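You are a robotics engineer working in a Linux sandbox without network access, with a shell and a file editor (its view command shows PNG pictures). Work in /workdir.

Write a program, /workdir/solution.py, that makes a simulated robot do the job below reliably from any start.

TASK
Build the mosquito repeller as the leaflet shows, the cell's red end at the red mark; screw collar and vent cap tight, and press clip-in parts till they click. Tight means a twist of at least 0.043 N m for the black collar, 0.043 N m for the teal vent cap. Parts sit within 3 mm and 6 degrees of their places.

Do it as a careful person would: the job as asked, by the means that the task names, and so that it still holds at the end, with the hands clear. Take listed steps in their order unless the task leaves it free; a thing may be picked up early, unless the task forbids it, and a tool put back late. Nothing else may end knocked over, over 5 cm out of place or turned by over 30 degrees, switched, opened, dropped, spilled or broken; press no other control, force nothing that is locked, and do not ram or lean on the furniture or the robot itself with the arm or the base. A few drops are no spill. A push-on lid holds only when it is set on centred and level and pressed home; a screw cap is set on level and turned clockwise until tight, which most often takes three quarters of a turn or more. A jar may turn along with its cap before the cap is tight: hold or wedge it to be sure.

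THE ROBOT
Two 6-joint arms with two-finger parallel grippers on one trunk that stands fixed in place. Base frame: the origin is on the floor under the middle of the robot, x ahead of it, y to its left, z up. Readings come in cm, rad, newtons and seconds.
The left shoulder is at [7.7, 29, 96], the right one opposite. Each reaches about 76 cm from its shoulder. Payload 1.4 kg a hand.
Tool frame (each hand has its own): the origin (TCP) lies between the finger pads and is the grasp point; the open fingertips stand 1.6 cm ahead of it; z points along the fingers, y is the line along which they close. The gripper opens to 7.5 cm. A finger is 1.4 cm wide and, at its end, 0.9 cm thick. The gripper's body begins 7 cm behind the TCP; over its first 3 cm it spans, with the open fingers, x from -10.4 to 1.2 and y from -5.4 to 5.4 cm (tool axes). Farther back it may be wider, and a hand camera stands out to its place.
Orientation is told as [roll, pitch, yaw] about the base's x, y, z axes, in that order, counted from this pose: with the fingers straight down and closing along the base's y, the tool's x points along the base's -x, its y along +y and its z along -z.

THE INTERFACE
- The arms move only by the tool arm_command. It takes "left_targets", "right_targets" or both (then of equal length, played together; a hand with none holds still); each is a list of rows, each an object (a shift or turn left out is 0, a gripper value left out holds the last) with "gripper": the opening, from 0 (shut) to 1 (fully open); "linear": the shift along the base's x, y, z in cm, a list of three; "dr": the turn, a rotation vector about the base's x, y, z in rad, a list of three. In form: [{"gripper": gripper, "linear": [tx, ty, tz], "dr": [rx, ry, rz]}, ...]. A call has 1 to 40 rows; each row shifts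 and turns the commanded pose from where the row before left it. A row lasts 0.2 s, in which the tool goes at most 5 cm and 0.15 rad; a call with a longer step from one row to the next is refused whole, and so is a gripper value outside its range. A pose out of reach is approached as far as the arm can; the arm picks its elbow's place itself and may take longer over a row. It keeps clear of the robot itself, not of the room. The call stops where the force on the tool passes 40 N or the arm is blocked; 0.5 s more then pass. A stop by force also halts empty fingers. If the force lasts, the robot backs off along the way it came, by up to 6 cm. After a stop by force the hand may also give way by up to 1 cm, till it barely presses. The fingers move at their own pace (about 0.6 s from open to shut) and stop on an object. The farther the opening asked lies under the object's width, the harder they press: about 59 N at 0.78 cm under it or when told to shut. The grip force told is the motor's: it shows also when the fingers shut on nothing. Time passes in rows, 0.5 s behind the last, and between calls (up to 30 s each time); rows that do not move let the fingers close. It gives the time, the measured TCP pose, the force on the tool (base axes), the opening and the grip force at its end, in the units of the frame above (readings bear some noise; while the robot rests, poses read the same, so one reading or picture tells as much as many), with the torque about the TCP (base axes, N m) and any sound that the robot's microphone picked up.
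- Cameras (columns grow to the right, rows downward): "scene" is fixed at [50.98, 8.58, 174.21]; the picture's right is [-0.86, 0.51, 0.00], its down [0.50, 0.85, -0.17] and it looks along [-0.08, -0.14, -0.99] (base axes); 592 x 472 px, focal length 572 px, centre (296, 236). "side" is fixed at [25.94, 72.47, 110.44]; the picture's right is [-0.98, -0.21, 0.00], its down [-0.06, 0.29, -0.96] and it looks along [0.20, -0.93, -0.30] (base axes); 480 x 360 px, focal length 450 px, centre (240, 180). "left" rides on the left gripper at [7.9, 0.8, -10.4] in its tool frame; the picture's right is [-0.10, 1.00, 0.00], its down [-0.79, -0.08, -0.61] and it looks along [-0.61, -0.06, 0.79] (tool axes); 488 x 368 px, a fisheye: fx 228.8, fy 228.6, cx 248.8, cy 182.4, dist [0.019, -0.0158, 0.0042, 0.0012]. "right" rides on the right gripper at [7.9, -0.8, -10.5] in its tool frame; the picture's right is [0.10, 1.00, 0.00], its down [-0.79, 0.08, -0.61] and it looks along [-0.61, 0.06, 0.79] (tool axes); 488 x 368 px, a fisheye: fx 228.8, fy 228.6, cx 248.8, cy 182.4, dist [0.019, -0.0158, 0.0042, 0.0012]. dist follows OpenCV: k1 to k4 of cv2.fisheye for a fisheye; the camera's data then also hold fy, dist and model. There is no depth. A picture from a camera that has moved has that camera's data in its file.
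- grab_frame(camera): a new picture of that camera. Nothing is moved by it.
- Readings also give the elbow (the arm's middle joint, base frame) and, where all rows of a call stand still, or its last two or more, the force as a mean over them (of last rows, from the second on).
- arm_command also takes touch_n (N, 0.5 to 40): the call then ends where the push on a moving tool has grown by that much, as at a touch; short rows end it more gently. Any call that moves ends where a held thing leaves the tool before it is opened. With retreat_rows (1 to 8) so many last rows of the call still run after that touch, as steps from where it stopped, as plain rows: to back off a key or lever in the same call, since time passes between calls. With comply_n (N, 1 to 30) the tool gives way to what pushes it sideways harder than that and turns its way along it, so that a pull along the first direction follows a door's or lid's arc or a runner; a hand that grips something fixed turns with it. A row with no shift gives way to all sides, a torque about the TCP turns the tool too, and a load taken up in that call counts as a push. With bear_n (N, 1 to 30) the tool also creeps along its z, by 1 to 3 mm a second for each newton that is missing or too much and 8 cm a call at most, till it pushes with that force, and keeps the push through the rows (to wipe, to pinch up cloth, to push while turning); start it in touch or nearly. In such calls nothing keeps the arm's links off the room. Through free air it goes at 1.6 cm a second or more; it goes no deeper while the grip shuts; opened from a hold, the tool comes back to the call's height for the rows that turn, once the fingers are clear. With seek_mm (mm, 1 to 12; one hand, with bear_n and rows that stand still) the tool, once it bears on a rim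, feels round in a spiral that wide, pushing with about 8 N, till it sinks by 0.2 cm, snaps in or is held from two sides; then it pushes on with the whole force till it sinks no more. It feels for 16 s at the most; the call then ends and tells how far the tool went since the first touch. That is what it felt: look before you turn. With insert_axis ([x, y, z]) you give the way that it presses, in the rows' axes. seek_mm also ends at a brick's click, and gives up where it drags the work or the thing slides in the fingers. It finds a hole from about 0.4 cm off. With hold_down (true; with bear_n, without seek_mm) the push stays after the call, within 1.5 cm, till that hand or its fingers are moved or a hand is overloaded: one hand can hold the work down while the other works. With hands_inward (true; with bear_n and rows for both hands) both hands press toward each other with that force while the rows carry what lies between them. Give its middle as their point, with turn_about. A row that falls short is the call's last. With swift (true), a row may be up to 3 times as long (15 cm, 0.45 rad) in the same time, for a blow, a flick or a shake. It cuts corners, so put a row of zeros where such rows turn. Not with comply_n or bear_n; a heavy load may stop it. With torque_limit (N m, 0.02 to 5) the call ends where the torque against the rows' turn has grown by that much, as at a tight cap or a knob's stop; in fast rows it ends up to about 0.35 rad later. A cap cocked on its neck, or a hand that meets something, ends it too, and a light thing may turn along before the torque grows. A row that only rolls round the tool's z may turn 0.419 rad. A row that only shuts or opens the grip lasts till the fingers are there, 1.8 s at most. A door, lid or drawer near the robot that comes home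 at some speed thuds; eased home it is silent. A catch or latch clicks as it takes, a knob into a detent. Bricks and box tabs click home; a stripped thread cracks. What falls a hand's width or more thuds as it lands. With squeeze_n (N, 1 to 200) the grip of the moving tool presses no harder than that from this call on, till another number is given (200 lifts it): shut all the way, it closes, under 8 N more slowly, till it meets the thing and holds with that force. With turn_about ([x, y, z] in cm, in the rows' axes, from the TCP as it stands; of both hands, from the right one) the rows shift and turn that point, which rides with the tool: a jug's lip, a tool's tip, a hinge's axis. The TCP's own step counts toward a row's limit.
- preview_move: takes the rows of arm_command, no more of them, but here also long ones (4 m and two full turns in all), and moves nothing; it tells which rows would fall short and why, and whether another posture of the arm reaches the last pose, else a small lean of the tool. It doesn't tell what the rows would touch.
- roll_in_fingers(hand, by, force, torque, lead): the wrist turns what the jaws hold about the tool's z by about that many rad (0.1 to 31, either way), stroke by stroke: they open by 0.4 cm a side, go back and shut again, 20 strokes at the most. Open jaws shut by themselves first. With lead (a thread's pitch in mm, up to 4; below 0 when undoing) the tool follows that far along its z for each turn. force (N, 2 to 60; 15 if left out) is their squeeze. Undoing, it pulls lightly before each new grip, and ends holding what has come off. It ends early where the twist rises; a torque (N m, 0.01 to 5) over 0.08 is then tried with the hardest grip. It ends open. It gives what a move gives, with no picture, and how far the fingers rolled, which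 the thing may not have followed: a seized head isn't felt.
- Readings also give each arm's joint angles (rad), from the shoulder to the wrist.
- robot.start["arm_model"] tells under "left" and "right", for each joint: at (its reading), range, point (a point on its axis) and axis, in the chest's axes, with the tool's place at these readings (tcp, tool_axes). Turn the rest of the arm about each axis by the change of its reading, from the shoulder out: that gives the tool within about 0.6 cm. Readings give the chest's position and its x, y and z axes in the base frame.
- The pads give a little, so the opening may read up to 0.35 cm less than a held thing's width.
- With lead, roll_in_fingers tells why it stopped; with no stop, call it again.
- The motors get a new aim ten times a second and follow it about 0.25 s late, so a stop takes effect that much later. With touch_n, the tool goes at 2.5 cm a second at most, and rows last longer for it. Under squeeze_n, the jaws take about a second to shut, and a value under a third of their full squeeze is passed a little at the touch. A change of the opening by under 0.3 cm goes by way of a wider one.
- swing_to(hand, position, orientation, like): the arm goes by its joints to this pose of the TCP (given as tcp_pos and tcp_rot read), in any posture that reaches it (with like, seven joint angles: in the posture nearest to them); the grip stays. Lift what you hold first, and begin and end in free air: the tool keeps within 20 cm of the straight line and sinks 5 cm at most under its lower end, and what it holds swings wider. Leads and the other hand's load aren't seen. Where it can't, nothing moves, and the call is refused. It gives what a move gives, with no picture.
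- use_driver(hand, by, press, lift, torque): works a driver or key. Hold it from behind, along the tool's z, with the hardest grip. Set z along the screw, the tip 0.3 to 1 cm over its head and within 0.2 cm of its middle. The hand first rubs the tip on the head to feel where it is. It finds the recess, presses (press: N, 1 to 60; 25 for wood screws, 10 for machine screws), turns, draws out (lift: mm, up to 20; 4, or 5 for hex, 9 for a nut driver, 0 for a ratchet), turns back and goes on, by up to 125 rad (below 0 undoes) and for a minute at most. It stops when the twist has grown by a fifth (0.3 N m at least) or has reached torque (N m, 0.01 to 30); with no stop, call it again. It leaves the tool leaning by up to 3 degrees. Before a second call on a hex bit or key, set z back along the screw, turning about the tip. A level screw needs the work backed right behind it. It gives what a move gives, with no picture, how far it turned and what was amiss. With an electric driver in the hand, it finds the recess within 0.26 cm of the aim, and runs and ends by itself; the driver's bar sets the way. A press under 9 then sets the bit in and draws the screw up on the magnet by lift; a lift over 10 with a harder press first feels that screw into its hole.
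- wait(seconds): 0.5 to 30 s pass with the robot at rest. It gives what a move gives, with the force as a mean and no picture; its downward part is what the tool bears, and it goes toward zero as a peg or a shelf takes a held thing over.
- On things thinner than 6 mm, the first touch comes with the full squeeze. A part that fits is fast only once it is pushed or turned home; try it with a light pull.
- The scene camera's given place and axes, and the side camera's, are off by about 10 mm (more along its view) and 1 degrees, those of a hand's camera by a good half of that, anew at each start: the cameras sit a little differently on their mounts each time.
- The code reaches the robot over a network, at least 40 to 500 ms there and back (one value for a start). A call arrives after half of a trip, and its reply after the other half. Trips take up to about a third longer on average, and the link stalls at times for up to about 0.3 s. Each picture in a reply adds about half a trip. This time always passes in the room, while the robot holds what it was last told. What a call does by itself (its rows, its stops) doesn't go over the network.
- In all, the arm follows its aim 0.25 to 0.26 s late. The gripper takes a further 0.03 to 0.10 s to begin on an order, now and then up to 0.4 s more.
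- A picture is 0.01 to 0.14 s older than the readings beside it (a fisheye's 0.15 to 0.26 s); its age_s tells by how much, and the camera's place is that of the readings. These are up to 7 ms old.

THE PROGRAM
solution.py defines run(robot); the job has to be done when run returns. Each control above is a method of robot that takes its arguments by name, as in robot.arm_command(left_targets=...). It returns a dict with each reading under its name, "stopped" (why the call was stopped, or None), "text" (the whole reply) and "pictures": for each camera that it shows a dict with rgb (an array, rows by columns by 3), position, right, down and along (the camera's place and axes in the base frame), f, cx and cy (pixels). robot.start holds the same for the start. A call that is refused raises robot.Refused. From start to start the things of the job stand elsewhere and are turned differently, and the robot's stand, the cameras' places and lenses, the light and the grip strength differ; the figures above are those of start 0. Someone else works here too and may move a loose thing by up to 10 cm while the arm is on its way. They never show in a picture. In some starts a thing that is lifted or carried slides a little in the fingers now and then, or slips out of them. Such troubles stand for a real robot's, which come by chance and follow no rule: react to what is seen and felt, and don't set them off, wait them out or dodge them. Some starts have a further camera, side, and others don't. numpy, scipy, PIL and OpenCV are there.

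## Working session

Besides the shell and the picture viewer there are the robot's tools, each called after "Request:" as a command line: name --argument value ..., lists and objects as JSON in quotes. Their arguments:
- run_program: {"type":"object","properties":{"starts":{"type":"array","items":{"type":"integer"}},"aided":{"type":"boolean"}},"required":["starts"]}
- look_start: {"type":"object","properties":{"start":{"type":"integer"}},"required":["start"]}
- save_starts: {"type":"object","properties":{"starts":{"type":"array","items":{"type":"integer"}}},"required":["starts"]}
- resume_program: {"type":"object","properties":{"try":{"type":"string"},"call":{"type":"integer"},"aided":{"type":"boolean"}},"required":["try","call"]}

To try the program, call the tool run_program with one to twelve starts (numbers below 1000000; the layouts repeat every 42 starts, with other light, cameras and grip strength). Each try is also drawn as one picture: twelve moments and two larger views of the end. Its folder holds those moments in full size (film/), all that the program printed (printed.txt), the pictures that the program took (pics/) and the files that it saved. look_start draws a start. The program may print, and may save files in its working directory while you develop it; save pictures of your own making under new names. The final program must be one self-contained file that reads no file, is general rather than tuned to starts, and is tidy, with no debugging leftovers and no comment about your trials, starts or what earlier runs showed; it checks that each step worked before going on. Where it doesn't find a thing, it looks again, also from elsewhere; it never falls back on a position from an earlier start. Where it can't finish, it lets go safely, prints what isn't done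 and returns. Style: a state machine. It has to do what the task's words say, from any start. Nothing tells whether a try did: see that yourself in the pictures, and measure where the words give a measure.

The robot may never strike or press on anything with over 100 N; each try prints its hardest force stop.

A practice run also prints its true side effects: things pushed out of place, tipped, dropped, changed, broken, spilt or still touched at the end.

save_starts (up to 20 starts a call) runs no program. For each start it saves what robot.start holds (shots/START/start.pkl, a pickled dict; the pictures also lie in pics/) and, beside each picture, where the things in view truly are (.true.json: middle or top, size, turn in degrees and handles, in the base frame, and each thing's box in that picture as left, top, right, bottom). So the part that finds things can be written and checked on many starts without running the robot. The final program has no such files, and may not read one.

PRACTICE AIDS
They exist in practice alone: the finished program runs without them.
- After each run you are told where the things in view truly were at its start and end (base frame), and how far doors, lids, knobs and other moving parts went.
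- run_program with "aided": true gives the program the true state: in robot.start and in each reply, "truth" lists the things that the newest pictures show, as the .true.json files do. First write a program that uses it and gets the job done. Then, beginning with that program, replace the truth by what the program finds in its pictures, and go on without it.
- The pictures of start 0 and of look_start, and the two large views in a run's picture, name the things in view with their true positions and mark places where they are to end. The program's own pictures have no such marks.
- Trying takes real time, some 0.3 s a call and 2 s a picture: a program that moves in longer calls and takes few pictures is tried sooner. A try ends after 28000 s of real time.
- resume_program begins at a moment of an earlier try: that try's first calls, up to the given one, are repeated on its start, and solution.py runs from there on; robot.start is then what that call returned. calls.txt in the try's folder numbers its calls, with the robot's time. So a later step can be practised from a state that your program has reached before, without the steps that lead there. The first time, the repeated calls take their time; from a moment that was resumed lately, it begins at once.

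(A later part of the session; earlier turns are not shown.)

```bash
cd /workdir; ls; wc -l src/*.py; ls dev runs; cat src/a_geometry.py src/b_arm.py
```

```text
dev
mont.py
pics
runs
shots
solution.py
src
start0
tru.py
v
  121 src/a_geometry.py
  257 src/b_arm.py
  180 src/c_shapes.py
  224 src/d_vision.py
   60 src/e_room.py
  193 src/f_hand.py
   56 src/g_parts.py
  183 src/h_find.py
  165 src/i_plan.py
  132 src/j_bench.py
  122 src/k_job.py
 1693 total
dev:
__pycache__
ba.py
cam.py
col.npy
col.py
col2.py
data.py
devrun.py
exp1.py
exp2.py
fing.json
fing.py
kin.py
lib.py
loc.py
models.py
par.json
rig.py
sheet.py
t1.py
t10.py
t11.py
t12.py
t13.py
t14.py
t15.py
t16.py
t2.py
t3.py
t4.py
t5.py
t6.py
t7.py
t8.py
t9.py
vis.py

runs:
004_start4
005_start0
006_start19
006_start49
006_start7
007_start4
007_start6
008_start4
009_start3
009_start5
010_start15
010_start19
010_start2
010_start23
010_start24
010_start25
010_start32
010_start35
010_start6
010_start9
011_start30
012_start30
013_start30
014_start30
015_start30
016_start30
"""Builds the mosquito repeller.

Lengths are in cm and angles in rad; a pose is a 4 x 4 matrix in the base frame.
The hand cameras locate themselves and the parts by fitting edge models, a planner picks
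grips (standing parts up or passing them between the hands where needed), and a state
machine takes the parts through the leaflet's steps, checking each before the next.
"""
from copy import copy
from dataclasses import dataclass, field
from itertools import product

import cv2
import numpy as np
from scipy.spatial.transform import Rotation

cv2.setNumThreads(1)

# ---------------------------------------------------------------- geometry

EX, EY, EZ = np.eye(3)
DOWN = np.diag([-1.0, 1.0, -1.0])
TABLE = 75.0
QUARTER = np.pi / 2
norm = np.linalg.norm


def dot(a, b):
    return a[..., 0] * b[..., 0] + a[..., 1] * b[..., 1] + a[..., 2] * b[..., 2]


def unit(v):
    v = np.asarray(v, float)
    return v / (np.sqrt(np.einsum("...i,...i", v, v))[..., None] + 1e-12)


def cross(a, b):
    return np.stack([a[..., i] * b[..., j] - a[..., j] * b[..., i] for i, j in ((1, 2), (2, 0), (0, 1))], -1)


def rotation(vector):
    return cv2.Rodrigues(np.asarray(vector, float))[0]


def rotation_vector(R):
    return Rotation.from_matrix(R).as_rotvec()


def about(axis, angle):
    """Rotation matrices about a coordinate axis (0, 1, 2), for any array of angles."""
    angle = np.asarray(angle, float)
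    i, j = (axis + 1) % 3, (axis + 2) % 3
    R = np.zeros(angle.shape + (3, 3))
    R[..., axis, axis] = 1
    R[..., i, i] = R[..., j, j] = np.cos(angle)
    R[..., j, i] = np.sin(angle)
    R[..., i, j] = -np.sin(angle)
    return R


def pose(R=np.eye(3), t=(0, 0, 0)):
    R, t = np.asarray(R, float), np.asarray(t, float)
    T = np.zeros(np.broadcast_shapes(R.shape[:-2], t.shape[:-1]) + (4, 4))
    T[..., :3, :3], T[..., :3, 3], T[..., 3, 3] = R, t, 1
    return T


def inverse(T):
    R = np.swapaxes(T[..., :3, :3], -1, -2)
    return pose(R, -(R @ T[..., :3, 3:])[..., 0])


def apply(T, X):
    return np.asarray(X, float) @ T[:3, :3].T + T[:3, 3]


def shifted(T, d):
    T = T.copy()
    T[..., :3, 3] += d
    return T


def nudged(T, d):
    """T shifted by d[:3] and turned about its own origin by d[3:]."""
    return pose(rotation(d[3:]) @ T[:3, :3], T[:3, 3] + d[:3])


def gap(A, B):
    """The nudge that takes B to A."""
    return np.r_[A[:3, 3] - B[:3, 3], rotation_vector(A[:3, :3] @ B[:3, :3].T)]


def turn_onto(a, b):
    """The shortest rotation that takes direction a to direction b."""
    axis = cross(a, b)
    if norm(axis) < 1e-6:
        axis = cross(a, EX if abs(a[0]) < 0.9 else EY) * 1e-6
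    return rotation(unit(axis * 1e6) * np.arctan2(norm(cross(a, b)), a @ b))


def angle_between(a, b):
    return np.arccos(np.clip(dot(a, b), -1, 1))


def wrap(angle, period=2 * np.pi):
    return (angle + period / 2) % period - period / 2


def lever(offset):
    """Turns a nudge about one point into the same motion about a point offset from it."""
    L = np.eye(6)
    L[:3, 3:] = cross(np.eye(3), np.asarray(offset, float)).T
    return L


def spread(*sigmas):
    return np.diag(np.square(sigmas).astype(float))


class Trouble(Exception):
    """A step did not work out; the state machine decides what to try next."""


# ---------------------------------------------------------------- the arms

class Chain:
    """Closed-form kinematics. Joints: azimuth, shoulder, elbow, wrist pitch, wrist lean, roll."""

    REAL = [0, 1, 3, 4, 5, 6]
    ZERO = np.array([0, 0, 1, 1, 1, 0]) * np.pi / 2
    LEAST_ELBOW = -1.05

    def __init__(self, model, chest):
        point = np.array(model["point"])[self.REAL] + chest
        axis = np.array(model["axis"])[self.REAL]
        mirror = np.sign(axis[0, 2])
        self.sign = np.array([mirror, 1, 1, 1, -mirror, -mirror])
        u = self.joints(model["at"])
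        self.low, self.high = np.sort(self.joints(np.array(model["range"]).T), axis=0)
        self.low[2] = max(self.low[2], self.LEAST_ELBOW)
        self.base = point[0] * [1, 1, 0]
        wrist = point[5] + axis[5] * ((point[4] - point[5]) @ axis[5])
        links = np.diff([self.base, point[1], point[2], point[3], wrist], axis=0) @ about(2, u[0])
        pitches = np.r_[0, np.cumsum(u[1:4])]
        self.links = np.array([about(1, -a) @ v * [1, 0, 1] for a, v in zip(pitches, links)])
        self.hand = np.array(model["tool_axes"]) @ (model["tcp"] + chest - wrist) * [1, 0, 1]

    def joints(self, reading):
        return (np.asarray(reading)[..., self.REAL] - self.ZERO) * self.sign

    def frames(self, u):
        yaw = about(2, u[..., 0])
        pitches = np.cumsum(u[..., 1:4], -1)
        turns = [yaw] + [yaw @ about(1, pitches[..., k]) for k in range(3)]
        points = [self.base + 0 * yaw[..., 0]]
        for R, link in zip(turns, self.links):
            points.append(points[-1] + R @ link)
        R = turns[3] @ about(0, u[..., 4]) @ about(2, u[..., 5]) @ DOWN
        axes = [yaw[..., 2]] + [yaw[..., 1]] * 3 + [turns[3][..., 0], -R[..., 2]]
        return pose(R, points[-1] + R @ self.hand), points + points[-1:], axes

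    def forward(self, u):
        return self.frames(np.asarray(u))[0]

    def jacobian(self, u, at=None):
        T, points, axes = self.frames(u)
        axes = np.array(axes)
        at = T[:3, 3] if at is None else at
        return np.vstack([cross(axes, at - np.array(points)).T, axes.T])

    def solve(self, T):
        """Joints for tool poses, and how far they stay inside their limits (negative: no)."""
        R = T[..., :3, :3]
        wrist = T[..., :3, 3] - R @ self.hand - self.base
        yaw = np.arctan2(wrist[..., 1], wrist[..., 0])
        M = about(2, -yaw) @ R @ DOWN
        lean = -np.arcsin(np.clip(M[..., 1, 2], -1, 1))
        pitch = np.arctan2(M[..., 0, 2], M[..., 2, 2])
        roll = np.arctan2(M[..., 1, 0], M[..., 1, 1])
        last = about(1, pitch) @ self.links[3] + self.links[0]
        r = np.hypot(wrist[..., 0], wrist[..., 1]) - last[..., 0]
        z = wrist[..., 2] - last[..., 2]
        d, (a, b) = np.hypot(r, z), norm(self.links[1:3], axis=1)
        bends = np.arctan2(self.links[1:3, 0], self.links[1:3, 2])
        inner = lambda a, b: np.arccos(np.clip((a * a + d * d - b * b) / (2 * a * d), -1, 1))
        upper = np.arctan2(r, z) - inner(a, b) - bends[0]
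        fore = np.arctan2(r, z) + inner(b, a) - bends[1]
        u = np.stack([yaw, upper, fore - upper, pitch - fore, lean, roll], -1)
        return u, np.minimum(u - self.low, self.high - u).min(-1)


class Calibration:
    """Kalman filter on how the true arm differs from its readings.

    State: joint offsets, play, sag under weight, a shift of the base, and a local
    remainder that is forgotten as the arm moves on.
    """

    PLAY = np.array([0.003, 0.001, 0.001, 0.002, 0.003, 0.0045])
    LOCAL = np.array([0.003, 0.003, 0.004, 0.005, 0.004, 0.005])

    def __init__(self, chain):
        self.chain = chain
        self.x = np.r_[np.zeros(6), self.PLAY, np.zeros(12)]
        self.P = spread(*[0.03] * 6, *[0.0012] * 6, *[0.015] * 3, 2.5, 2.5, 0.5, *self.LOCAL)
        self.side = np.zeros(6)

    def follow(self, step):
        self.side = np.clip(self.side + step / (self.PLAY + 0.001), -1, 1)
        keep = np.exp(-np.abs(step[:5]).sum() / 0.8 - abs(step[5]) / 2)
        scale = np.r_[np.ones(18), [keep] * 6]
        self.x *= scale
        self.P *= np.outer(scale, scale)
        self.P[18:, 18:] += spread(*self.LOCAL) * (1 - keep ** 2) + 0.0002 ** 2 * np.eye(6)

    def terms(self, u, side=None):
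        """The matrix that takes the state to joint errors."""
        T, points, axes = self.chain.frames(u)
        sag = np.zeros((6, 3))
        weight = 0.7 * points[4] + 0.3 * T[:3, 3]
        for k in range(3):
            sag[k + 1, k] = cross(weight - points[k + 1], -EZ) @ axes[k + 1] / 30
        side = self.side if side is None else side
        return np.hstack([np.eye(6), -np.diag(side), sag, np.zeros((6, 3)), np.eye(6)])

    def true_pose(self, u, side=None):
        return shifted(self.chain.forward(u + self.terms(u, side) @ self.x), self.x[15:18])

    def sensitivity(self, u, at):
        F = self.chain.jacobian(u, at) @ self.terms(u)
        F[:3, 15:18] = np.eye(3)
        return F

    def joints_for(self, T, side=None):
        """The readings at which the tool truly has pose T."""
        u, _ = self.chain.solve(shifted(T, -self.x[15:18]))
        return u - self.terms(u - self.terms(u, side) @ self.x, side) @ self.x

    def solve(self, T):
        """Approximate readings and margins to the limits for many true poses."""
        u, _ = self.chain.solve(shifted(T, -self.x[15:18]))
        u = u - self.x[:6]
        return u, np.minimum(u - self.chain.low, self.chain.high - u).min(-1)

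    def learn(self, F, prior, change, posterior):
        gain = self.P @ F.T @ np.linalg.inv(prior)
        self.x += gain @ change
        self.P -= gain @ (prior - posterior) @ gain.T


class Arm:
    """Moves one arm in joint space, leading each joint by its friction."""

    OPEN = 7.5
    LEVER = np.array([40, 35, 35, 24, 17, 6.0])
    FRICTION = np.array([[-5, -24, -14, -11, -10, -10], [5, 19, 11, 10, 10, 10]]) / 1000
    PULSES = (0.5, 1, 0.4, 1, 0.4, 1, 0.3, 0)
    STIFFNESS = np.array([80, 80, 80, 10, 10, 10.0])

    def __init__(self, robot, name):
        self.robot, self.name = robot, name
        self.chain = Chain(robot.start["arm_model"][name], np.array(robot.start["chest position"]))
        self.cal = Calibration(self.chain)
        self.friction = self.FRICTION.copy()
        self.u, self.sounds = None, []
        self.read(robot.start)
        self.aim = self.u.copy()
        self.commanded = self.chain.forward(self.aim)

    def read(self, reply):
        self.reading = list(reply[self.name + "_joint angles"])
        u = self.chain.joints(self.reading)
        told = pose(Rotation.from_euler("xyz", reply[self.name + "_tcp_rot"]).as_matrix() @ DOWN, reply[self.name + "_tcp_pos"])
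        weights = np.repeat([0.08, 1.3], 3)
        J = weights[:, None] * self.chain.jacobian(u)
        self.observe(u + np.linalg.solve(J.T @ J + np.eye(6), J.T @ (weights * gap(told, self.chain.forward(u)))))
        self.width = reply[self.name + "_gripper_width"]
        self.force = np.array(reply[self.name + "_ft_force"])
        self.sounds += [line for line in reply["text"].lower().splitlines()
                        if any(word in line for word in ("click", "thud", "crack"))]

    def observe(self, u):
        if self.u is not None:
            self.cal.follow(u - self.u)
        self.u = u

    @property
    def tool(self):
        return self.cal.true_pose(self.u)

    def send(self, aims, opening=None, **options):
        """Runs one row for each joint aim, adding rows wherever a step would be too long."""
        rows, last = [], self.commanded
        for aim in aims:
            aim = np.clip(aim, self.chain.low - [0, 0, 0.2, 0, 0, 0] + 0.005, self.chain.high - 0.005)
            d = gap(self.chain.forward(aim), last)
            n = int(max(norm(d[:3]) / 4.9, norm(d[3:]) / 0.147)) + 1
            rows += [d / n] * n
            last, self.aim = nudged(last, d), aim
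        while rows:
            batch, rows = rows[:40], rows[40:]
            targets = [{"linear": d[:3].tolist(), "dr": d[3:].tolist()} for d in batch]
            if opening is not None:
                targets[0]["gripper"] = float(np.clip(opening / self.OPEN, 0, 1))
            reply = self.robot.arm_command(**{self.name + "_targets": targets}, **options)
            self.read(reply)
            if reply["stopped"] or "out of reach" in reply["text"]:
                self.resync()
                raise Trouble(f"the {self.name} arm did not get through: {reply['stopped'] or 'out of reach'}")
        self.commanded = last

    def resync(self):
        """Stops and the robot's own routines shift the commanded pose; this sets it to where the arm stands."""
        self.aim = self.u.copy()
        self.commanded = T = self.chain.forward(self.aim)
        try:
            self.read(self.robot.swing_to(hand=self.name, position=T[:3, 3].tolist(), like=self.reading,
                                          orientation=Rotation.from_matrix(T[:3, :3] @ DOWN).as_euler("xyz").tolist()))
        except self.robot.Refused:
            pass

    def lead(self, heading):
        """How far the aim must be from a joint for it to slide (heading 1 or -1) or to rest (0)."""
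        return self.friction.mean(0) + heading * np.ptp(self.friction, axis=0) / 2

    def heading(self, step):
        return np.sign(step) * (np.abs(step) * self.LEVER > 0.012)

    def adapt(self, goal, heading, gain):
        """A joint that fell short or went too far gets more or less lead the next time."""
        change = gain * np.clip(goal - self.u, -0.006, 0.006)
        self.friction += change * np.array([heading < 0, heading > 0])
        self.friction = np.clip(self.friction, *np.sort([0.35 * self.FRICTION, 1.9 * self.FRICTION], axis=0))

    def follow(self, path, opening=None, free=True):
        """Passes through joint waypoints, one to a row, and comes to rest at the last."""
        headings = self.heading(np.diff([self.u, *path], axis=0))
        aims = [u + self.lead(heading) for u, heading in zip(path, headings)]
        moved = np.abs(path[-1] - self.u) > 0.01
        self.send([*aims, aims[-1], aims[-1], path[-1] + self.lead(0.3 * headings[-1])], opening)
        self.adapt(path[-1], headings[-1] * moved, 0.3 * free)

    def nudge(self, step, free=True):
        """A small step. Short pulses beyond the friction move a joint more evenly than a steady pull."""
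        heading = self.heading(step)
        goal = self.u + step * np.abs(heading)
        self.send([goal + self.lead(share * heading) + 0.002 * share * heading for share in self.PULSES])
        self.adapt(goal, heading, 0.4 * free)

    def step_for(self, change, point):
        """The joint step that shifts a point of the tool and turns the tool as asked, play included."""
        step = np.linalg.solve(self.chain.jacobian(self.u, apply(self.chain.forward(self.u), point)), change)
        return self.with_play(step)

    def with_play(self, step):
        side = np.clip(self.cal.side + step / (self.cal.PLAY + 0.001), -1, 1)
        return step + 0.7 * (side - self.cal.side) * self.cal.x[6:12]

    def settle(self, T, point=(0, 0, 0), within=0.05, height=0.1, tilt=0.012, tries=6):
        """Servoes the tool to pose T, judged at a point of the tool. The wrist does the last bit."""
        target = apply(T, point)
        for _ in range(tries):
            miss = np.r_[target - apply(self.tool, point), gap(T, self.tool)[3:]]
            if norm(miss[:2]) < within and abs(miss[2]) < height and norm(miss[3:]) < tilt:
                break
            J = self.chain.jacobian(self.u, apply(self.chain.forward(self.u), point))
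            step = np.r_[0, 0, 0, np.linalg.lstsq(J[:2, 3:5], miss[:2], rcond=None)[0], 0]
            left = miss - J @ step
            by_wrist = abs(left[2]) < height and norm(left[3:]) < tilt
            self.nudge(self.with_play(step) if by_wrist else self.step_for(miss, point))

    def load(self, force, point=(0, 0, 0)):
        """The lead of the aim at which a point of the tool pushes with this force (N)."""
        J = self.chain.jacobian(self.u, apply(self.chain.forward(self.u), point))
        return J[:3].T @ force / 100 / self.STIFFNESS

    def grip(self, opening, **options):
        self.send([self.aim], opening, **options)
```

```bash
cd /workdir; cat src/c_shapes.py src/g_parts.py
```

```text
# ---------------------------------------------------------------- shapes

CREASE, ROUNDED, SIDE, MARK, DARK, LIGHT, COLD = range(7)
WOOD, SLATE, WHITE, BLACK, TEAL, GREEN, LIME, RED, AMBER, BROWN, BEIGE = range(11)
UNKNOWN = -1


class Shape:
    """A model made of boxes and drums: edges to fit, solids that hide, and coloured skin."""

    def __init__(self, colour, step):
        self.colour, self.step = colour, step
        self.edges, self.skin = np.zeros((0, 17)), np.zeros((0, 8))
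        self.solids, self.hulls = [], []

    def spaced(self, length, step):
        n = max(2, round(length / step))
        return (np.arange(n) + 0.5) / n

    def circle(self, radius, step):
        n = max(12, 4 * round(1.57 * radius / step))
        return about(2, (np.arange(n) + 0.5) * 2 * np.pi / n)[..., 0]

    def edge(self, points, along, face_a, face_b, outward, kind, bulge=0.0):
        columns = [np.broadcast_to(v, points.shape) for v in (points, along, face_a, face_b, outward)]
        self.edges = np.vstack([self.edges, np.hstack(columns + [[[kind, bulge]] * len(points)])])

    def line(self, a, b, *rest):
        self.edge(a + np.outer(self.spaced(norm(b - a), self.step), b - a), unit(b - a), *rest)

    def cover(self, points, normals, area, colour):
        colour = self.colour if colour is None else colour
        rest = [[area / len(points), colour]] * len(points)
        self.skin = np.vstack([self.skin, np.hstack([points, np.broadcast_to(normals, points.shape), rest])])

    def solid(self, normals, offsets, hull):
        self.solids.append((normals, offsets))
        self.hulls.append(hull)
        self.corners = np.vstack(self.hulls)
        self.middle = (self.corners.min(0) + self.corners.max(0)) / 2
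        self.radius = norm(self.corners - self.middle, axis=1).max()
        outside = self.skin[:, :3] + 0.02 * self.skin[:, 3:6]
        self.skin = self.skin[~np.any([(outside @ N.T < b).all(1) for N, b in self.solids], 0)]
        return self

    def box(self, low, high, rounding=0.0, colour=None):
        low, high, axes = np.array(low, float), np.array(high, float), np.eye(3)
        centre, half = (low + high) / 2, (high - low) / 2
        inner = axes * (half - rounding)
        for k in range(3):
            i, j = (k + 1) % 3, (k + 2) % 3
            for a in (-1, 1):
                for b in (-1, 1):
                    middle = centre + a * inner[i] + b * inner[j]
                    self.line(middle - inner[k], middle + inner[k], a * axes[i], b * axes[j],
                              unit(a * axes[i] + b * axes[j]), ROUNDED if rounding else CREASE, rounding)
                s, t = np.meshgrid(*(2 * self.spaced(half[m], self.step) - 1 for m in (i, j)))
                points = centre + a * half[k] * axes[k] + np.outer(s, inner[i]) + np.outer(t, inner[j])
                self.cover(points, a * axes[k], 4 * half[i] * half[j], colour)
        signs = np.array(np.meshgrid(*[(-1, 1)] * 3)).reshape(3, -1).T
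        return self.solid(np.vstack([axes, -axes]), np.r_[high, -low] - 0.35 * rounding, centre + signs * half)

    def drum(self, radius, bottom, top, x=0.0, y=0.0, ends=(True, True), colour=None):
        centre, rim = np.array([x, y, 0.0]), self.circle(radius, self.step)
        for z, up, shown in zip((bottom, top), (-1, 1), ends):
            self.line(centre + bottom * EZ, centre + top * EZ, EZ, EZ, up * EZ, SIDE, radius)
            if shown:
                self.edge(centre + z * EZ + radius * rim, cross(EZ, rim), rim, up * EZ, unit(rim + up * EZ), CREASE)
                rings = radius * self.spaced(radius, 2 * self.step)
                disc = np.vstack([r * self.circle(r, 2 * self.step) for r in rings])
                self.cover(centre + z * EZ + disc, up * EZ, np.pi * radius ** 2, colour)
        rim, levels = self.circle(radius, 2 * self.step), self.spaced(top - bottom, 2 * self.step)
        for level in levels:
            self.cover(centre + radius * rim + (bottom + level * (top - bottom)) * EZ, rim,
                       2 * np.pi * radius * (top - bottom) / len(levels), colour)
        rim = self.circle(1, 0.4)
        return self.solid(np.vstack([rim, EZ, -EZ]), np.r_[rim @ centre + 0.98 * radius, top, -bottom],
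                          np.vstack([centre + radius * rim + z * EZ for z in (bottom, top)]))

    def hole(self, radius, z, x=0.0, y=0.0, up=1, kind=DARK):
        centre, rim = np.array([x, y, z]), self.circle(radius, min(self.step, 0.2))
        if kind is not None:
            self.edge(centre + radius * rim, cross(EZ, rim), up * EZ, up * EZ, rim, kind)
        self.skin[norm(self.skin[:, :3] - centre, axis=1) < radius + 0.05, 7] = UNKNOWN
        return self

    def patch(self, centre, u, v, kind=None, colour=UNKNOWN):
        """A rectangle with half sides u and v on the face whose normal is u x v."""
        centre, u, v = (np.array(a, float) for a in (centre, u, v))
        normal, offset = unit(cross(u, v)), self.skin[:, :3] - centre
        self.skin = self.skin[(np.abs(offset @ normal) > 0.02) | (np.abs(offset @ u) > u @ u + 0.05)
                              | (np.abs(offset @ v) > v @ v + 0.05)]
        s, t = np.meshgrid(*(1.5 * self.spaced(norm(a), self.step) - 0.75 for a in (u, v)))
        self.cover(centre + np.outer(s, u) + np.outer(t, v), normal, 4 * norm(u) * norm(v), colour)
        for a, b in ((u, v), (v, u), (-u, v), (-v, u)) if kind is not None else ():
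            self.line(centre + a - b, centre + a + b, normal, normal, unit(a), kind)
        return self

    def outline(self, eye, stride=1):
        """Edge points as seen from one or many eyes: place, direction, outward side, kind, rim, shown."""
        edges, eye = self.edges[::stride], eye[..., None, :]
        points, along, face_a, face_b, outward = (edges[:, k:k + 3] for k in range(0, 15, 3))
        kind, bulge = edges[:, 15].astype(int), edges[:, 16:]
        distance = np.sqrt(dot(eye - points, eye - points))[..., None]
        ray = (eye - points) / distance
        a, b = dot(face_a, ray), dot(face_b, ray)
        side = unit(cross(along, ray))
        side *= np.where(kind == SIDE, outward[:, 2], np.sign(dot(side, outward)))[..., None]
        sine = np.minimum(bulge / distance, 0.9)
        rim = (a * b < 0) | (kind == SIDE)
        shown = np.choose(kind, [np.maximum(a, b) > 0.04, rim, rim, a > 0.2, a > 0.2, np.minimum(a, b) > 0.2,
                                 rim | (a == b) & (a > 0.2)])
        points = points + bulge * (side * np.sqrt(1 - sine ** 2) + ray * sine)
        return points, along, side, kind, rim, shown & (np.abs(dot(along, ray)) < 0.97)

    def hides(self, points, eye):
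        hidden = np.zeros(len(points), bool)
        for normals, offsets in self.solids:
            rate = (eye - points) @ normals.T + 1e-9
            t = (offsets - 0.03 - points @ normals.T) / rate
            hidden |= np.where(rate < 0, t, 0).max(1) < np.where(rate > 0, t, 1).min(1)
        return hidden


FOOT_TOP, SOCKET_X, BAY_X, LAMP_X = 2.42, -3.56, 2.25, 5.855
PAD_HALF, PAD_TOP = np.array([11.2, 14.5]), 1.4


def pad_shape():
    """The pad is colder in colour than the wood around it, and lighter on top than at its sides."""
    shape = Shape(SLATE, 0.6).box((*-PAD_HALF, 0), (*PAD_HALF, PAD_TOP))
    rim = shape.edges[shape.edges[:, 5] == 0]
    rim[:, 14], rim[:, 15] = 0, COLD
    top = rim[rim[:, 2] > 1]
    top[:, 15] = LIGHT
    shape.edges = np.vstack([rim, top])
    return shape


def plug_shape(colour, head, stem, neck, top):
    return Shape(colour, 0.15).drum(head, neck, top).drum(stem, 0, neck, ends=(True, False))


def with_pins(shape, length, places):
    for x, y in places:
        shape.box((x - 0.14, y - 0.14, 0), (x + 0.14, y + 0.14, length), 0.1)
    return shape


SHAPES = {
    "trunk": Shape(BLACK, 20).box((-12, -44, 81), (17, 44, 86.5)),
    "leaflet": Shape(WHITE, 1.5).box((0, -21.5, -0.1), (33, 21.5, 0)),
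    "pad": pad_shape(),
    "foot": Shape(WHITE, 0.4).box((-7.6, -5, 0), (7.6, 5, FOOT_TOP), 0.4)
    .box((SOCKET_X - 2.44, -2.13, FOOT_TOP - 0.2), (SOCKET_X + 2.44, 2.13, 3.2), colour=UNKNOWN)
    .patch((SOCKET_X, 0, 3.2), (1.86, 0, 0), (0, 1.57, 0), MARK)
    .patch((BAY_X, 0, FOOT_TOP), (0.96, 0, 0), (0, 3.31, 0), DARK)
    .hole(0.19, FOOT_TOP, BAY_X, 3.91).hole(0.19, FOOT_TOP, BAY_X, -3.91)
    .hole(0.385, FOOT_TOP, LAMP_X, 2).hole(0.59, FOOT_TOP, LAMP_X, -2),
    "cell": Shape(GREEN, 0.25).drum(0.9, 0, 5.2, ends=(True, False))
    .drum(0.9, 5.2, 6.4, ends=(False, True), colour=RED).hole(0.8, 0, up=-1, kind=None),
    "cover": with_pins(Shape(TEAL, 0.3).box((-1.35, -4.4, 0.55), (1.35, 4.4, 1.9))
                       .patch((0, 0, 0.55), (0, 4.15, 0), (1.08, 0, 0), DARK, TEAL), 0.55, [(0, -3.91), (0, 3.91)]),
    "lens": plug_shape(LIME, 0.61, 0.35, 0.62, 1.6),
    "button": plug_shape(AMBER, 0.86, 0.56, 0.62, 1.6),
    "refill": Shape(AMBER, 0.25).box((-1.8, -1.5, 0), (1.8, 1.5, 4.26), 0.46).drum(0.9, 4.2, 5.4).hole(0.567, 5.4)
    .patch((0, -1.5, 2.75), (1.2, 0, 0), (0, 0, 0.95), colour=WHITE),
    "holder": plug_shape(WHITE, 0.83, 0.54, 0.6, 1.4).hole(0.335, 1.4).hole(0.335, 0, up=-1),
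    "collar": Shape(BLACK, 0.2).drum(1.29, 0, 2.2).hole(0.48, 2.2, kind=MARK).hole(1.0, 0, up=-1, kind=MARK),
    "wick": Shape(BEIGE, 0.3).drum(0.35, 0, 8.5),
    "shell": Shape(WHITE, 0.3).box((-2.8, -2.5, 0), (2.8, 2.5, 6.83), 0.12).drum(1.98, 6.8, 7.4)
    .hole(1.69, 7.4, kind=MARK).patch((0, -2.5, 2.7), (0.45, 0, 0), (0, 0, 1.2), colour=AMBER)
    .patch((0, 0, 0), (0, 2.2, 0), (2.5, 0, 0), DARK),
    "ring": with_pins(Shape(BROWN, 0.2).drum(1.42, 0.42, 2.2).hole(0.53, 2.2).hole(0.53, 0.42, up=-1)
                      .patch((1.05, 0, 2.2), (0.3, 0, 0), (0, 0.2, 0), COLD)
                      .patch((-1.05, 0, 2.2), (0.3, 0, 0), (0, 0.2, 0), COLD), 0.42, [(-1, 0), (1, 0)]),
    "cap": Shape(TEAL, 0.25).drum(2.44, 0, 2.4).hole(0.64, 2.4, kind=MARK).hole(2.05, 0, up=-1),
}


# ---------------------------------------------------------------- the parts

UPRIGHT, LYING, INVERTED = about(1, [0, QUARTER, np.pi])
ROUND_RESTS = (UPRIGHT, LYING, INVERTED)
BOX_RESTS = (UPRIGHT, about(0, QUARTER), about(0, -QUARTER), LYING, about(1, -QUARTER), INVERTED)
LOOSE, CLIP, SCREW = range(3)


@dataclass
class Part:
    title: str
    rests: tuple                # the attitudes in which it can lie on a flat surface, the usual one first
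    turns: int = 0              # in how many turns about its z it fits; 0 for any
    hollow: tuple = None        # the middle of its hollow in the pad, and how deep it sits there
    widths: tuple = ()          # between the fingers, closing along its y and its x; one if it is round
    band: tuple = ()            # where along its z it can be gripped: from, best, to
    carrier: str = None         # the part that it is fitted to
    seat: np.ndarray = None     # its pose in the carrier's frame when it is home
    entry: float = 0.0          # how far above home it meets the carrier
    spare: float = 0.0          # how far above home the fingers may have to let go
    fixing: int = LOOSE


PARTS = {
    "foot": Part("heater foot", (UPRIGHT,), turns=1),
    "shell": Part("heater shell", BOX_RESTS, turns=1, widths=(5.0, 5.6), band=(1.0, 4.8, 6.7),
                  carrier="foot", seat=pose(t=(SOCKET_X, 0, FOOT_TOP)), entry=8.6, fixing=CLIP),
    "cap": Part("vent cap", ROUND_RESTS, widths=(4.88,), band=(0.1, 1.2, 2.3),
                carrier="shell", seat=pose(t=(0, 0, 6.83)), entry=1.8, fixing=SCREW),
    "cover": Part("cell cover", (UPRIGHT, *about(1, [0.4, -0.4]), *BOX_RESTS[1:]), turns=2, hollow=(-5.5, -11, 0.55),
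                  widths=(np.inf, 2.7), band=(0.55, 1.25, 1.9),
                  carrier="foot", seat=pose(t=(BAY_X, 0, FOOT_TOP - 0.55)), entry=0.55, fixing=CLIP),
    "refill": Part("refill", BOX_RESTS, turns=1, widths=(3.0, 3.6), band=(0.5, 2.8, 3.9),
                   carrier="foot", seat=pose(t=(SOCKET_X, 0, 2.2)), entry=1.0, fixing=CLIP),
    "cell": Part("heater cell", (LYING, UPRIGHT, INVERTED), hollow=(6, -11, 0.2), widths=(1.8,), band=(0, 3.2, 6.4),
                 carrier="foot", seat=pose(about(0, -QUARTER), (BAY_X, -3.2, 2.1)), entry=1.2, spare=0.9, fixing=CLIP),
    "ring": Part("heating ring", (UPRIGHT, about(0, 0.3), LYING, INVERTED), turns=2, hollow=(0, 1.8, 0.42),
                 widths=(2.84,), band=(0.45, 1.6, 2.2),
                 carrier="shell", seat=pose(t=(0, 0, 5.78)), entry=1.62, spare=0.3, fixing=CLIP),
    "collar": Part("collar", ROUND_RESTS, widths=(2.58,), band=(0.1, 1.2, 2.15),
                   carrier="refill", seat=pose(t=(0, 0, 4.3)), entry=1.9, fixing=SCREW),
    "button": Part("button cap", ROUND_RESTS, hollow=(-7.5, 1.8, 0.6), widths=(1.72,), band=(0.62, 1.1, 1.6),
                   carrier="foot", seat=pose(t=(LAMP_X, -2, FOOT_TOP - 0.62)), entry=0.62, fixing=CLIP),
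    "lens": Part("lamp lens", ROUND_RESTS, hollow=(-7.5, -4.5, 0.6), widths=(1.22,), band=(0.62, 1.1, 1.6),
                 carrier="foot", seat=pose(t=(LAMP_X, 2, FOOT_TOP - 0.62)), entry=0.62, fixing=CLIP),
    "holder": Part("wick holder", (*ROUND_RESTS, about(1, 1.19)), hollow=(-7.5, 9.8, 0.6), widths=(1.66,), band=(0.6, 1.0, 1.4),
                   carrier="refill", seat=pose(t=(0, 0, 4.8)), entry=0.6, fixing=CLIP),
    "wick": Part("wick", (UPRIGHT, LYING), hollow=(7.2, -4.5, 1.2), widths=(0.7,), band=(0, 7.4, 8.5),
                 carrier="refill", seat=pose(t=(0, 0, 0.3)), entry=6.2),
}
STEPS = ("cell", "cover", "lens", "button", "refill", "holder", "collar", "wick", "shell", "ring", "cap")
HOLLOWS = np.array([np.add(PARTS[name].hollow[:2], offset) for name, offsets in (
    ("cover", np.outer([-3.9, 3.9], EY[:2])), ("cell", np.outer([-2.7, -1, 1, 2.7], EX[:2])), ("ring", np.outer([-1, 1], EY[:2])),
    ("button", [0]), ("lens", [0]), ("holder", [0]), ("wick", [0])) for offset in offsets])
```

```bash
cd /workdir; cat src/d_vision.py src/e_room.py
```

```text
# ---------------------------------------------------------------- fitting shapes to pictures

# For each colour: the mean of (log red/green, log blue/green, log brightness), taken relative
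# to the pad, and the lower triangle of the root of its covariance.
COLOURS = np.array([
    (0.245, -0.582, 0.018, 0.030, -0.073, 0.062, -0.001, 0.020, 0.266),
    (-0.003, 0.003, -0.036, 0.016, -0.001, 0.015, 0.017, 0.035, 0.181),
    (0.078, -0.112, 0.295, 0.024, -0.023, 0.029, -0.040, 0.166, 0.288),
    (0.071, -0.110, -0.850, 0.059, -0.106, 0.063, 0.004, 0.130, 0.280),
    (-0.612, -0.092, -0.045, 0.130, -0.007, 0.027, 0.061, -0.013, 0.319),
    (-0.445, -0.407, -0.071, 0.070, 0.034, 0.029, -0.014, -0.029, 0.241),
    (-0.589, -0.744, -0.109, 0.138, 0.019, 0.077, -0.065, 0.119, 0.292),
    (0.879, -0.182, -0.171, 0.144, -0.031, 0.041, -0.020, 0.006, 0.244),
    (0.460, -0.720, -0.250, 0.070, -0.170, 0.117, 0.066, 0.010, 0.361),
    (0.522, -0.227, -0.188, 0.079, -0.054, 0.044, 0.135, -0.024, 0.353),
    (0.133, -0.218, -0.064, 0.028, -0.032, 0.031, 0.116, 0.007, 0.284)], np.float32)


class Thing:
    """A shape with a pose and its covariance. A fitted part rides on its base; a level one rests flat."""

    def __init__(self, name, T, cov=None, base=None, shape=None, level=False):
        self.name, self.local, self.cov, self.base = name, T, cov, base
        self.shape, self.level, self.rating = shape or SHAPES[name], level, 0.0

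    @property
    def T(self):
        return self.local if self.base is None else self.base.T @ self.local

    @T.setter
    def T(self, T):
        self.local, self.base = T, None

    @property
    def middle(self):
        return apply(self.T, self.shape.middle)


class View:
    """A picture, with the camera's pose and the pixels that the hand itself covers."""

    def __init__(self, picture, T=None, cov=None):
        self.image = cv2.GaussianBlur(picture["rgb"].astype(np.float32), (0, 0), 0.6)
        self.focal = np.array([picture["f"], picture.get("fy", picture["f"])])
        self.centre = np.array([picture["cx"], picture["cy"]]) - 0.5
        self.dist = picture["dist"] if picture.get("model") == "fisheye" else None
        u, _, v = np.linalg.svd(np.array([picture["right"], picture["down"], picture["along"]]).T)
        self.T, self.cov = pose(u @ v, picture["position"]) if T is None else T, cov
        self.free = np.pad(np.ones(np.array(self.image.shape[:2]) - 8, np.uint8), 4)
        if self.dist is not None:
            self.free *= cv2.circle(np.zeros_like(self.free), self.centre.astype(int), 238, 1, -1)
        self.white, self.sensitivity, self.maps = np.ones(3), None, {}

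    @property
    def eye(self):
        return self.T[:3, 3]

    def moved(self, T):
        view = copy(self)
        view.T = T
        return view

    def project(self, X):
        return self.pixels((np.asarray(X, float) - self.eye) @ self.T[:3, :3])

    def pixels(self, X):
        if self.dist is None:
            return self.centre + self.focal * X[..., :2] / np.maximum(X[..., 2:], 1e-3)
        r = np.hypot(X[..., 0], X[..., 1]) + 1e-9
        angle = np.arctan2(r, X[..., 2])
        s, k = np.minimum(angle * angle, 2.5), self.dist
        angle *= 1 + s * (k[0] + s * (k[1] + s * (k[2] + s * k[3])))
        return self.centre + self.focal * X[..., :2] * (angle / r)[..., None]

    def sample(self, uv, image=None):
        image = self.image if image is None else image
        flat = np.zeros((-(-uv.size // 1024) * 512 + 512, 2), np.float32)
        flat[:uv.size // 2] = uv.reshape(-1, 2)
        values = cv2.remap(image, flat.reshape(-1, 512, 2), None, cv2.INTER_LINEAR)
        return values.reshape(len(flat), -1)[:uv.size // 2].reshape(uv.shape[:-1] + image.shape[2:])

    def shows(self, uv):
        return self.free[self.cells(uv)] > 0

    def cells(self, uv):
        return tuple(np.clip(uv[..., k] + 0.5, 0, self.free.shape[1 - k] - 1).astype(np.intp) for k in (1, 0))

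    def edginess(self, uv, tangent):
        """From -0.3 to 0.7: how clearly an edge runs through these pixels in these directions."""
        if "edges" not in self.maps:
            dx, dy = (cv2.Sobel(self.image, -1, k, 1 - k) / 8 for k in (1, 0))
            channels = []
            for angle in np.arange(6) * np.pi / 6:
                across, along = (((dy * np.cos(a) - dx * np.sin(a)) ** 2).mean(2) for a in np.float32([angle, angle + QUARTER]))
                strength = cv2.dilate(across / (across + 3 * along + 9), np.ones((2, 2)), anchor=(0, 0))
                channels.append((255 * cv2.GaussianBlur(strength, (0, 0), 1.0)).astype(np.uint8))
            self.maps["edges"] = np.array(channels)
        channel = np.rint(np.arctan2(tangent[..., 1], tangent[..., 0]) * 6 / np.pi).astype(int) % 6
        at = self.cells(uv - 0.5)
        return (self.maps["edges"][(channel, *at)] / 255 - 0.3) * self.free[at]

    def likeness(self, uv, colours):
        """From -0.4 to 0.6: how much more these pixels look like their colours than like any other."""
        if "colours" not in self.maps:
            r, g, b = np.log(self.image * np.float32(75 / self.white) + 12).transpose(2, 0, 1) - np.float32(np.log(87))
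            odds = []
            for m0, m1, m2, l00, l10, l11, l20, l21, l22 in COLOURS:
                u = (r - g - m0) / l00
                v = (b - g - m1 - l10 * u) / l11
                w = ((r + g + b) / 3 - m2 - l20 * u - l21 * v) / l22
                odds.append((1 + (u * u + v * v + w * w) / 4) ** -3.5 / (l00 * l11 * l22))
            rest = odds[WOOD] + odds[SLATE] + 0.05 * sum(odds[TEAL:BEIGE]) + 0.01 * odds[WHITE] + 0.03
            self.maps["colours"] = np.array([(255 * p / (p + rest)).astype(np.uint8) for p in odds])
        at = self.cells(uv)
        return (self.maps["colours"][(colours, *at)] / 255 - 0.4) * self.free[at]

    def without(self, things, border=1):
        """The same view with these things blanked out."""
        view = copy(self)
        view.free = self.free.copy()
        for thing in things:
            X = apply(thing.T, np.vstack([thing.shape.edges[:, :3], thing.shape.corners]))
            X = X[unit(X - self.eye) @ self.T[:3, 2] > 0.2]
            if len(X) > 2:
                hull = cv2.convexHull(np.rint(self.project(X)).astype(np.int32))
                cv2.polylines(cv2.fillConvexPoly(view.free, hull, 0), [hull], True, 0, border)
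        return view

    def unhidden(self, X, others):
        clear, rays = np.ones(len(X), bool), unit(X - self.eye)
        for other in others:
            to = other.middle - self.eye
            near = np.flatnonzero(clear & ((rays @ to) ** 2 > to @ to - other.shape.radius ** 2))
            if len(near):
                back = inverse(other.T)
                clear[near] = ~other.shape.hides(apply(back, X[near]), apply(back, self.eye))
        return clear

    def contour(self, thing, scene):
        """Visible edge points of a thing: in space, in the picture, their normals and kinds."""
        T = thing.T
        eye = apply(inverse(T), self.eye)
        points, along, side, kind, rim, keep = thing.shape.outline(eye)
        X = apply(T, points)
        uv = self.project(X + 0.01 * np.stack([0 * X, along @ T[:3, :3].T, side @ T[:3, :3].T]))
        keep &= self.shows(uv[0])
        keep[keep] = ~thing.shape.hides((points + 0.04 * side * rim[:, None])[keep], eye)
        keep[keep] = self.unhidden(X[keep], [o for o in scene if o.name != thing.name])
        normal = unit(uv[1] - uv[0])[:, ::-1] * [1, -1]
        normal *= np.sign((normal * (uv[2] - uv[0])).sum(1))[:, None]
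        return X[keep], uv[0, keep], normal[keep], kind[keep]

    def find_edges(self, uv, normal, kind, reach):
        """How far along each normal the picture's edge lies (px), and how distinct it is."""
        s = np.arange(-reach - 0.5, reach + 0.6, 0.5)
        line = uv[:, None] + s[:, None] * normal[:, None]
        tangent = normal[:, None, ::-1] * [1, -1]
        colours = self.sample(np.stack([line - tangent, line, line + tangent])).mean(0)
        change = colours[:, 2:] - colours[:, :-2]
        light = change.mean(2)
        g = np.sqrt(light ** 2 + 1.5 * ((change - light[..., None]) ** 2).sum(2))
        signed = np.maximum([light, -light, 0.7 * (change[..., 0] - change[..., 2])], 0)
        g, s = np.choose(kind[:, None], [g, g, g, g, *signed]), s[1:-1]
        peak = (g[:, 1:-1] >= g[:, :-2]) & (g[:, 1:-1] > g[:, 2:])
        j = (peak * np.sqrt(g[:, 1:-1]) * np.exp(-0.5 * (s[1:-1] / (0.6 * reach)) ** 2)).argmax(1)
        i = np.arange(len(g))
        a, b, c = g[i, j], g[i, j + 1], g[i, j + 2]
        offset = s[j + 1] + 0.5 * np.clip(0.5 * (a - c) / np.minimum(a - 2 * b + c, -1e-6), -1, 1)
        return offset, peak[i, j] * b * b / (b * b + 16)

    def slope(self, X, normal):
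        """Pixels along each normal for each cm that X moves."""
        uv = self.project(X + 0.01 * np.vstack([np.zeros(3), np.eye(3)])[:, None])
        return ((uv[1:] - uv[0]) * normal).sum(2).T / 0.01

    def skin(self, thing, scene):
        """Visible skin points of a thing: pixels, colours and the area of each (px)."""
        skin, eye = thing.shape.skin, apply(inverse(thing.T), self.eye)
        to = eye - skin[:, :3]
        facing = (skin[:, 3:6] * unit(to)).sum(1)
        X = apply(thing.T, skin[:, :3])
        uv = self.project(X)
        keep = (facing > 0.15) & (skin[:, 7] != UNKNOWN) & self.shows(uv)
        keep[keep] = ~thing.shape.hides(skin[keep, :3] + 0.04 * skin[keep, 3:6], eye)
        keep[keep] = self.unhidden(X[keep], [o for o in scene if o.name != thing.name])
        area = skin[:, 6] * facing * self.focal.prod() / (to * to).sum(1)
        return uv[keep], skin[keep, 7].astype(int), area[keep]


def adjust(views, things, free, scene, reaches, starts=()):
    """Moves the free views and things until the things' edges lie on those in the pictures.

    Their covariances serve as priors and are updated. Returns, for each thing, how many
    of its edge points were matched and how many were in view.
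    """
    slots = {id(m): np.arange(6) + 6 * k for k, m in enumerate(free)}
    priors = [(m.T, np.linalg.inv(m.cov)) for m in free]
    for m, T in zip(free, starts):
        m.T = T
    for reach in reaches:
        H, b = np.zeros((6 * len(free),) * 2), np.zeros(6 * len(free))
        for m, (T, information) in zip(free, priors):
            H[np.ix_(*[slots[id(m)]] * 2)], b[slots[id(m)]] = information, information @ gap(T, m.T)
        matches = {thing.name: np.zeros(2) for thing in things}
        for view, thing in product(views, things):
            X, uv, normal, kind = view.contour(thing, scene)
            if len(X) < 3:
                continue
            offset, weight = view.find_edges(uv, normal, kind, reach)
            matches[thing.name] += (weight * np.exp(-offset ** 2)).sum(), len(X)
            movers = [(m, sign) for m, sign in ((thing.base or thing, 1), (view, -1)) if id(m) in slots]
            if movers:
                slope = view.slope(X, normal)
                J = np.hstack([sign * np.c_[slope, cross(X - m.T[:3, 3], slope)] for m, sign in movers])
                weight /= (1 + (offset / (0.25 * reach)) ** 2) * (0.25 * reach) ** 2
                at = np.concatenate([slots[id(m)] for m, _ in movers])
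                H[np.ix_(at, at)] += J.T @ (J * weight[:, None])
                b[at] += J.T @ (weight * offset)
        cov = np.linalg.inv(H) if free else None
        for m in free:
            m.T, m.cov = nudged(m.T, cov[slots[id(m)]] @ b), cov[np.ix_(*[slots[id(m)]] * 2)]
    return matches


# ---------------------------------------------------------------- room for the hands

def finger_side(z):
    """A finger's least x and its thickness, at z in the tool frame."""
    return (np.interp(z, [-7, -4.4, 0.1, 1.6], [-7.5, -5.7, -1.8, -0.6]),
            np.interp(z, [-7, -4.9, -1.2, 1.6], [2.6, 2.2, 0.9, 0.9]))


def hand_points(least, most):
    """Points that the fingers sweep between two openings, and points on the rest of the hand (tool frame)."""
    fingers = []
    for z in (1.6, 0.8, -0.4, -1.8, -3.2, -4.6, -6):
        back, thick = finger_side(z)
        fingers += product(np.linspace(back, 0.6, 3), np.outer([-1, 1], np.linspace(least / 2, most / 2 + thick, 3)).flat, [z])
    body = [*product(np.linspace(-10.4, 1.2, 7), np.linspace(-5.4, 5.4, 7), [-7]),
            *product([-10.4, 1.2], np.linspace(-5.4, 5.4, 7), [-10]),
            *[(x, y, z) for x, z in ((3, -12), (5.5, -12), (8, -10.2), (9.5, -10.6), (10.8, -12)) for y in (-2, 0, 2)],
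            *product([-9, 0], [-4, 0, 4], [-13, -16, -19, -22, -25])]
    return np.array(fingers), np.array(body)


class Relief:
    """Height maps of the table and what stands on it, grown by a fine and a coarse margin."""

    CELL, ORIGIN, SIZE = 0.125, np.array([5.0, -70.0]), (640, 1120)

    def __init__(self, things, blanket=0.0):
        top = np.full(self.SIZE, TABLE + blanket, np.float32)
        x, y = (self.ORIGIN[k] + self.CELL * np.arange(self.SIZE[k]) for k in range(2))
        for thing in things:
            if thing.name == "pad":
                ahead, aside = x - thing.middle[0], y - thing.middle[1]
                leaflet = np.outer(np.clip((ahead - 12) * 1.45, 0, 28), np.abs(aside - 9.5) < 22.5)
                top = np.maximum(top, (TABLE + leaflet).astype(np.float32))
            for hull in thing.shape.hulls if thing.name != "leaflet" else ():
                X = apply(thing.T, hull)
                outline = cv2.convexHull(((X[:, :2] - self.ORIGIN) / self.CELL * 16).astype(np.int32)[:, ::-1])
                inside = cv2.fillConvexPoly(np.zeros(self.SIZE, np.uint8), outline, 1, shift=4) > 0
                top[inside] = np.maximum(top[inside], X[:, 2].max())
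        self.exact = top
        self.fine, self.coarse = (cv2.dilate(top, cv2.getStructuringElement(cv2.MORPH_ELLIPSE, (n, n))) for n in (5, 19))

    def height(self, X, top):
        i = np.clip(np.rint((X[..., :2] - self.ORIGIN) / self.CELL).astype(int), 0, np.array(self.SIZE) - 1)
        return top[i[..., 0], i[..., 1]]

    def above(self, T, points, top):
        X = points @ np.swapaxes(T[..., :3, :3], -1, -2) + T[..., None, :3, 3]
        return (X[..., 2] - self.height(X, top)).min(-1)

    def close_room(self, T, least, most, tight=False):
        """Room under the fingers at work; the hand's body must keep a wider berth."""
        fingers, body = hand_points(least, most)
        return np.minimum(self.above(T, fingers, self.exact if tight else self.fine), self.above(T, body, self.coarse) - 0.3)

    def wide_room(self, T, opening, load=()):
        """Room under the hand and its load when under way."""
        return self.above(T, np.vstack([*hand_points(opening, opening), np.reshape(load, (-1, 3))]), self.coarse)
```

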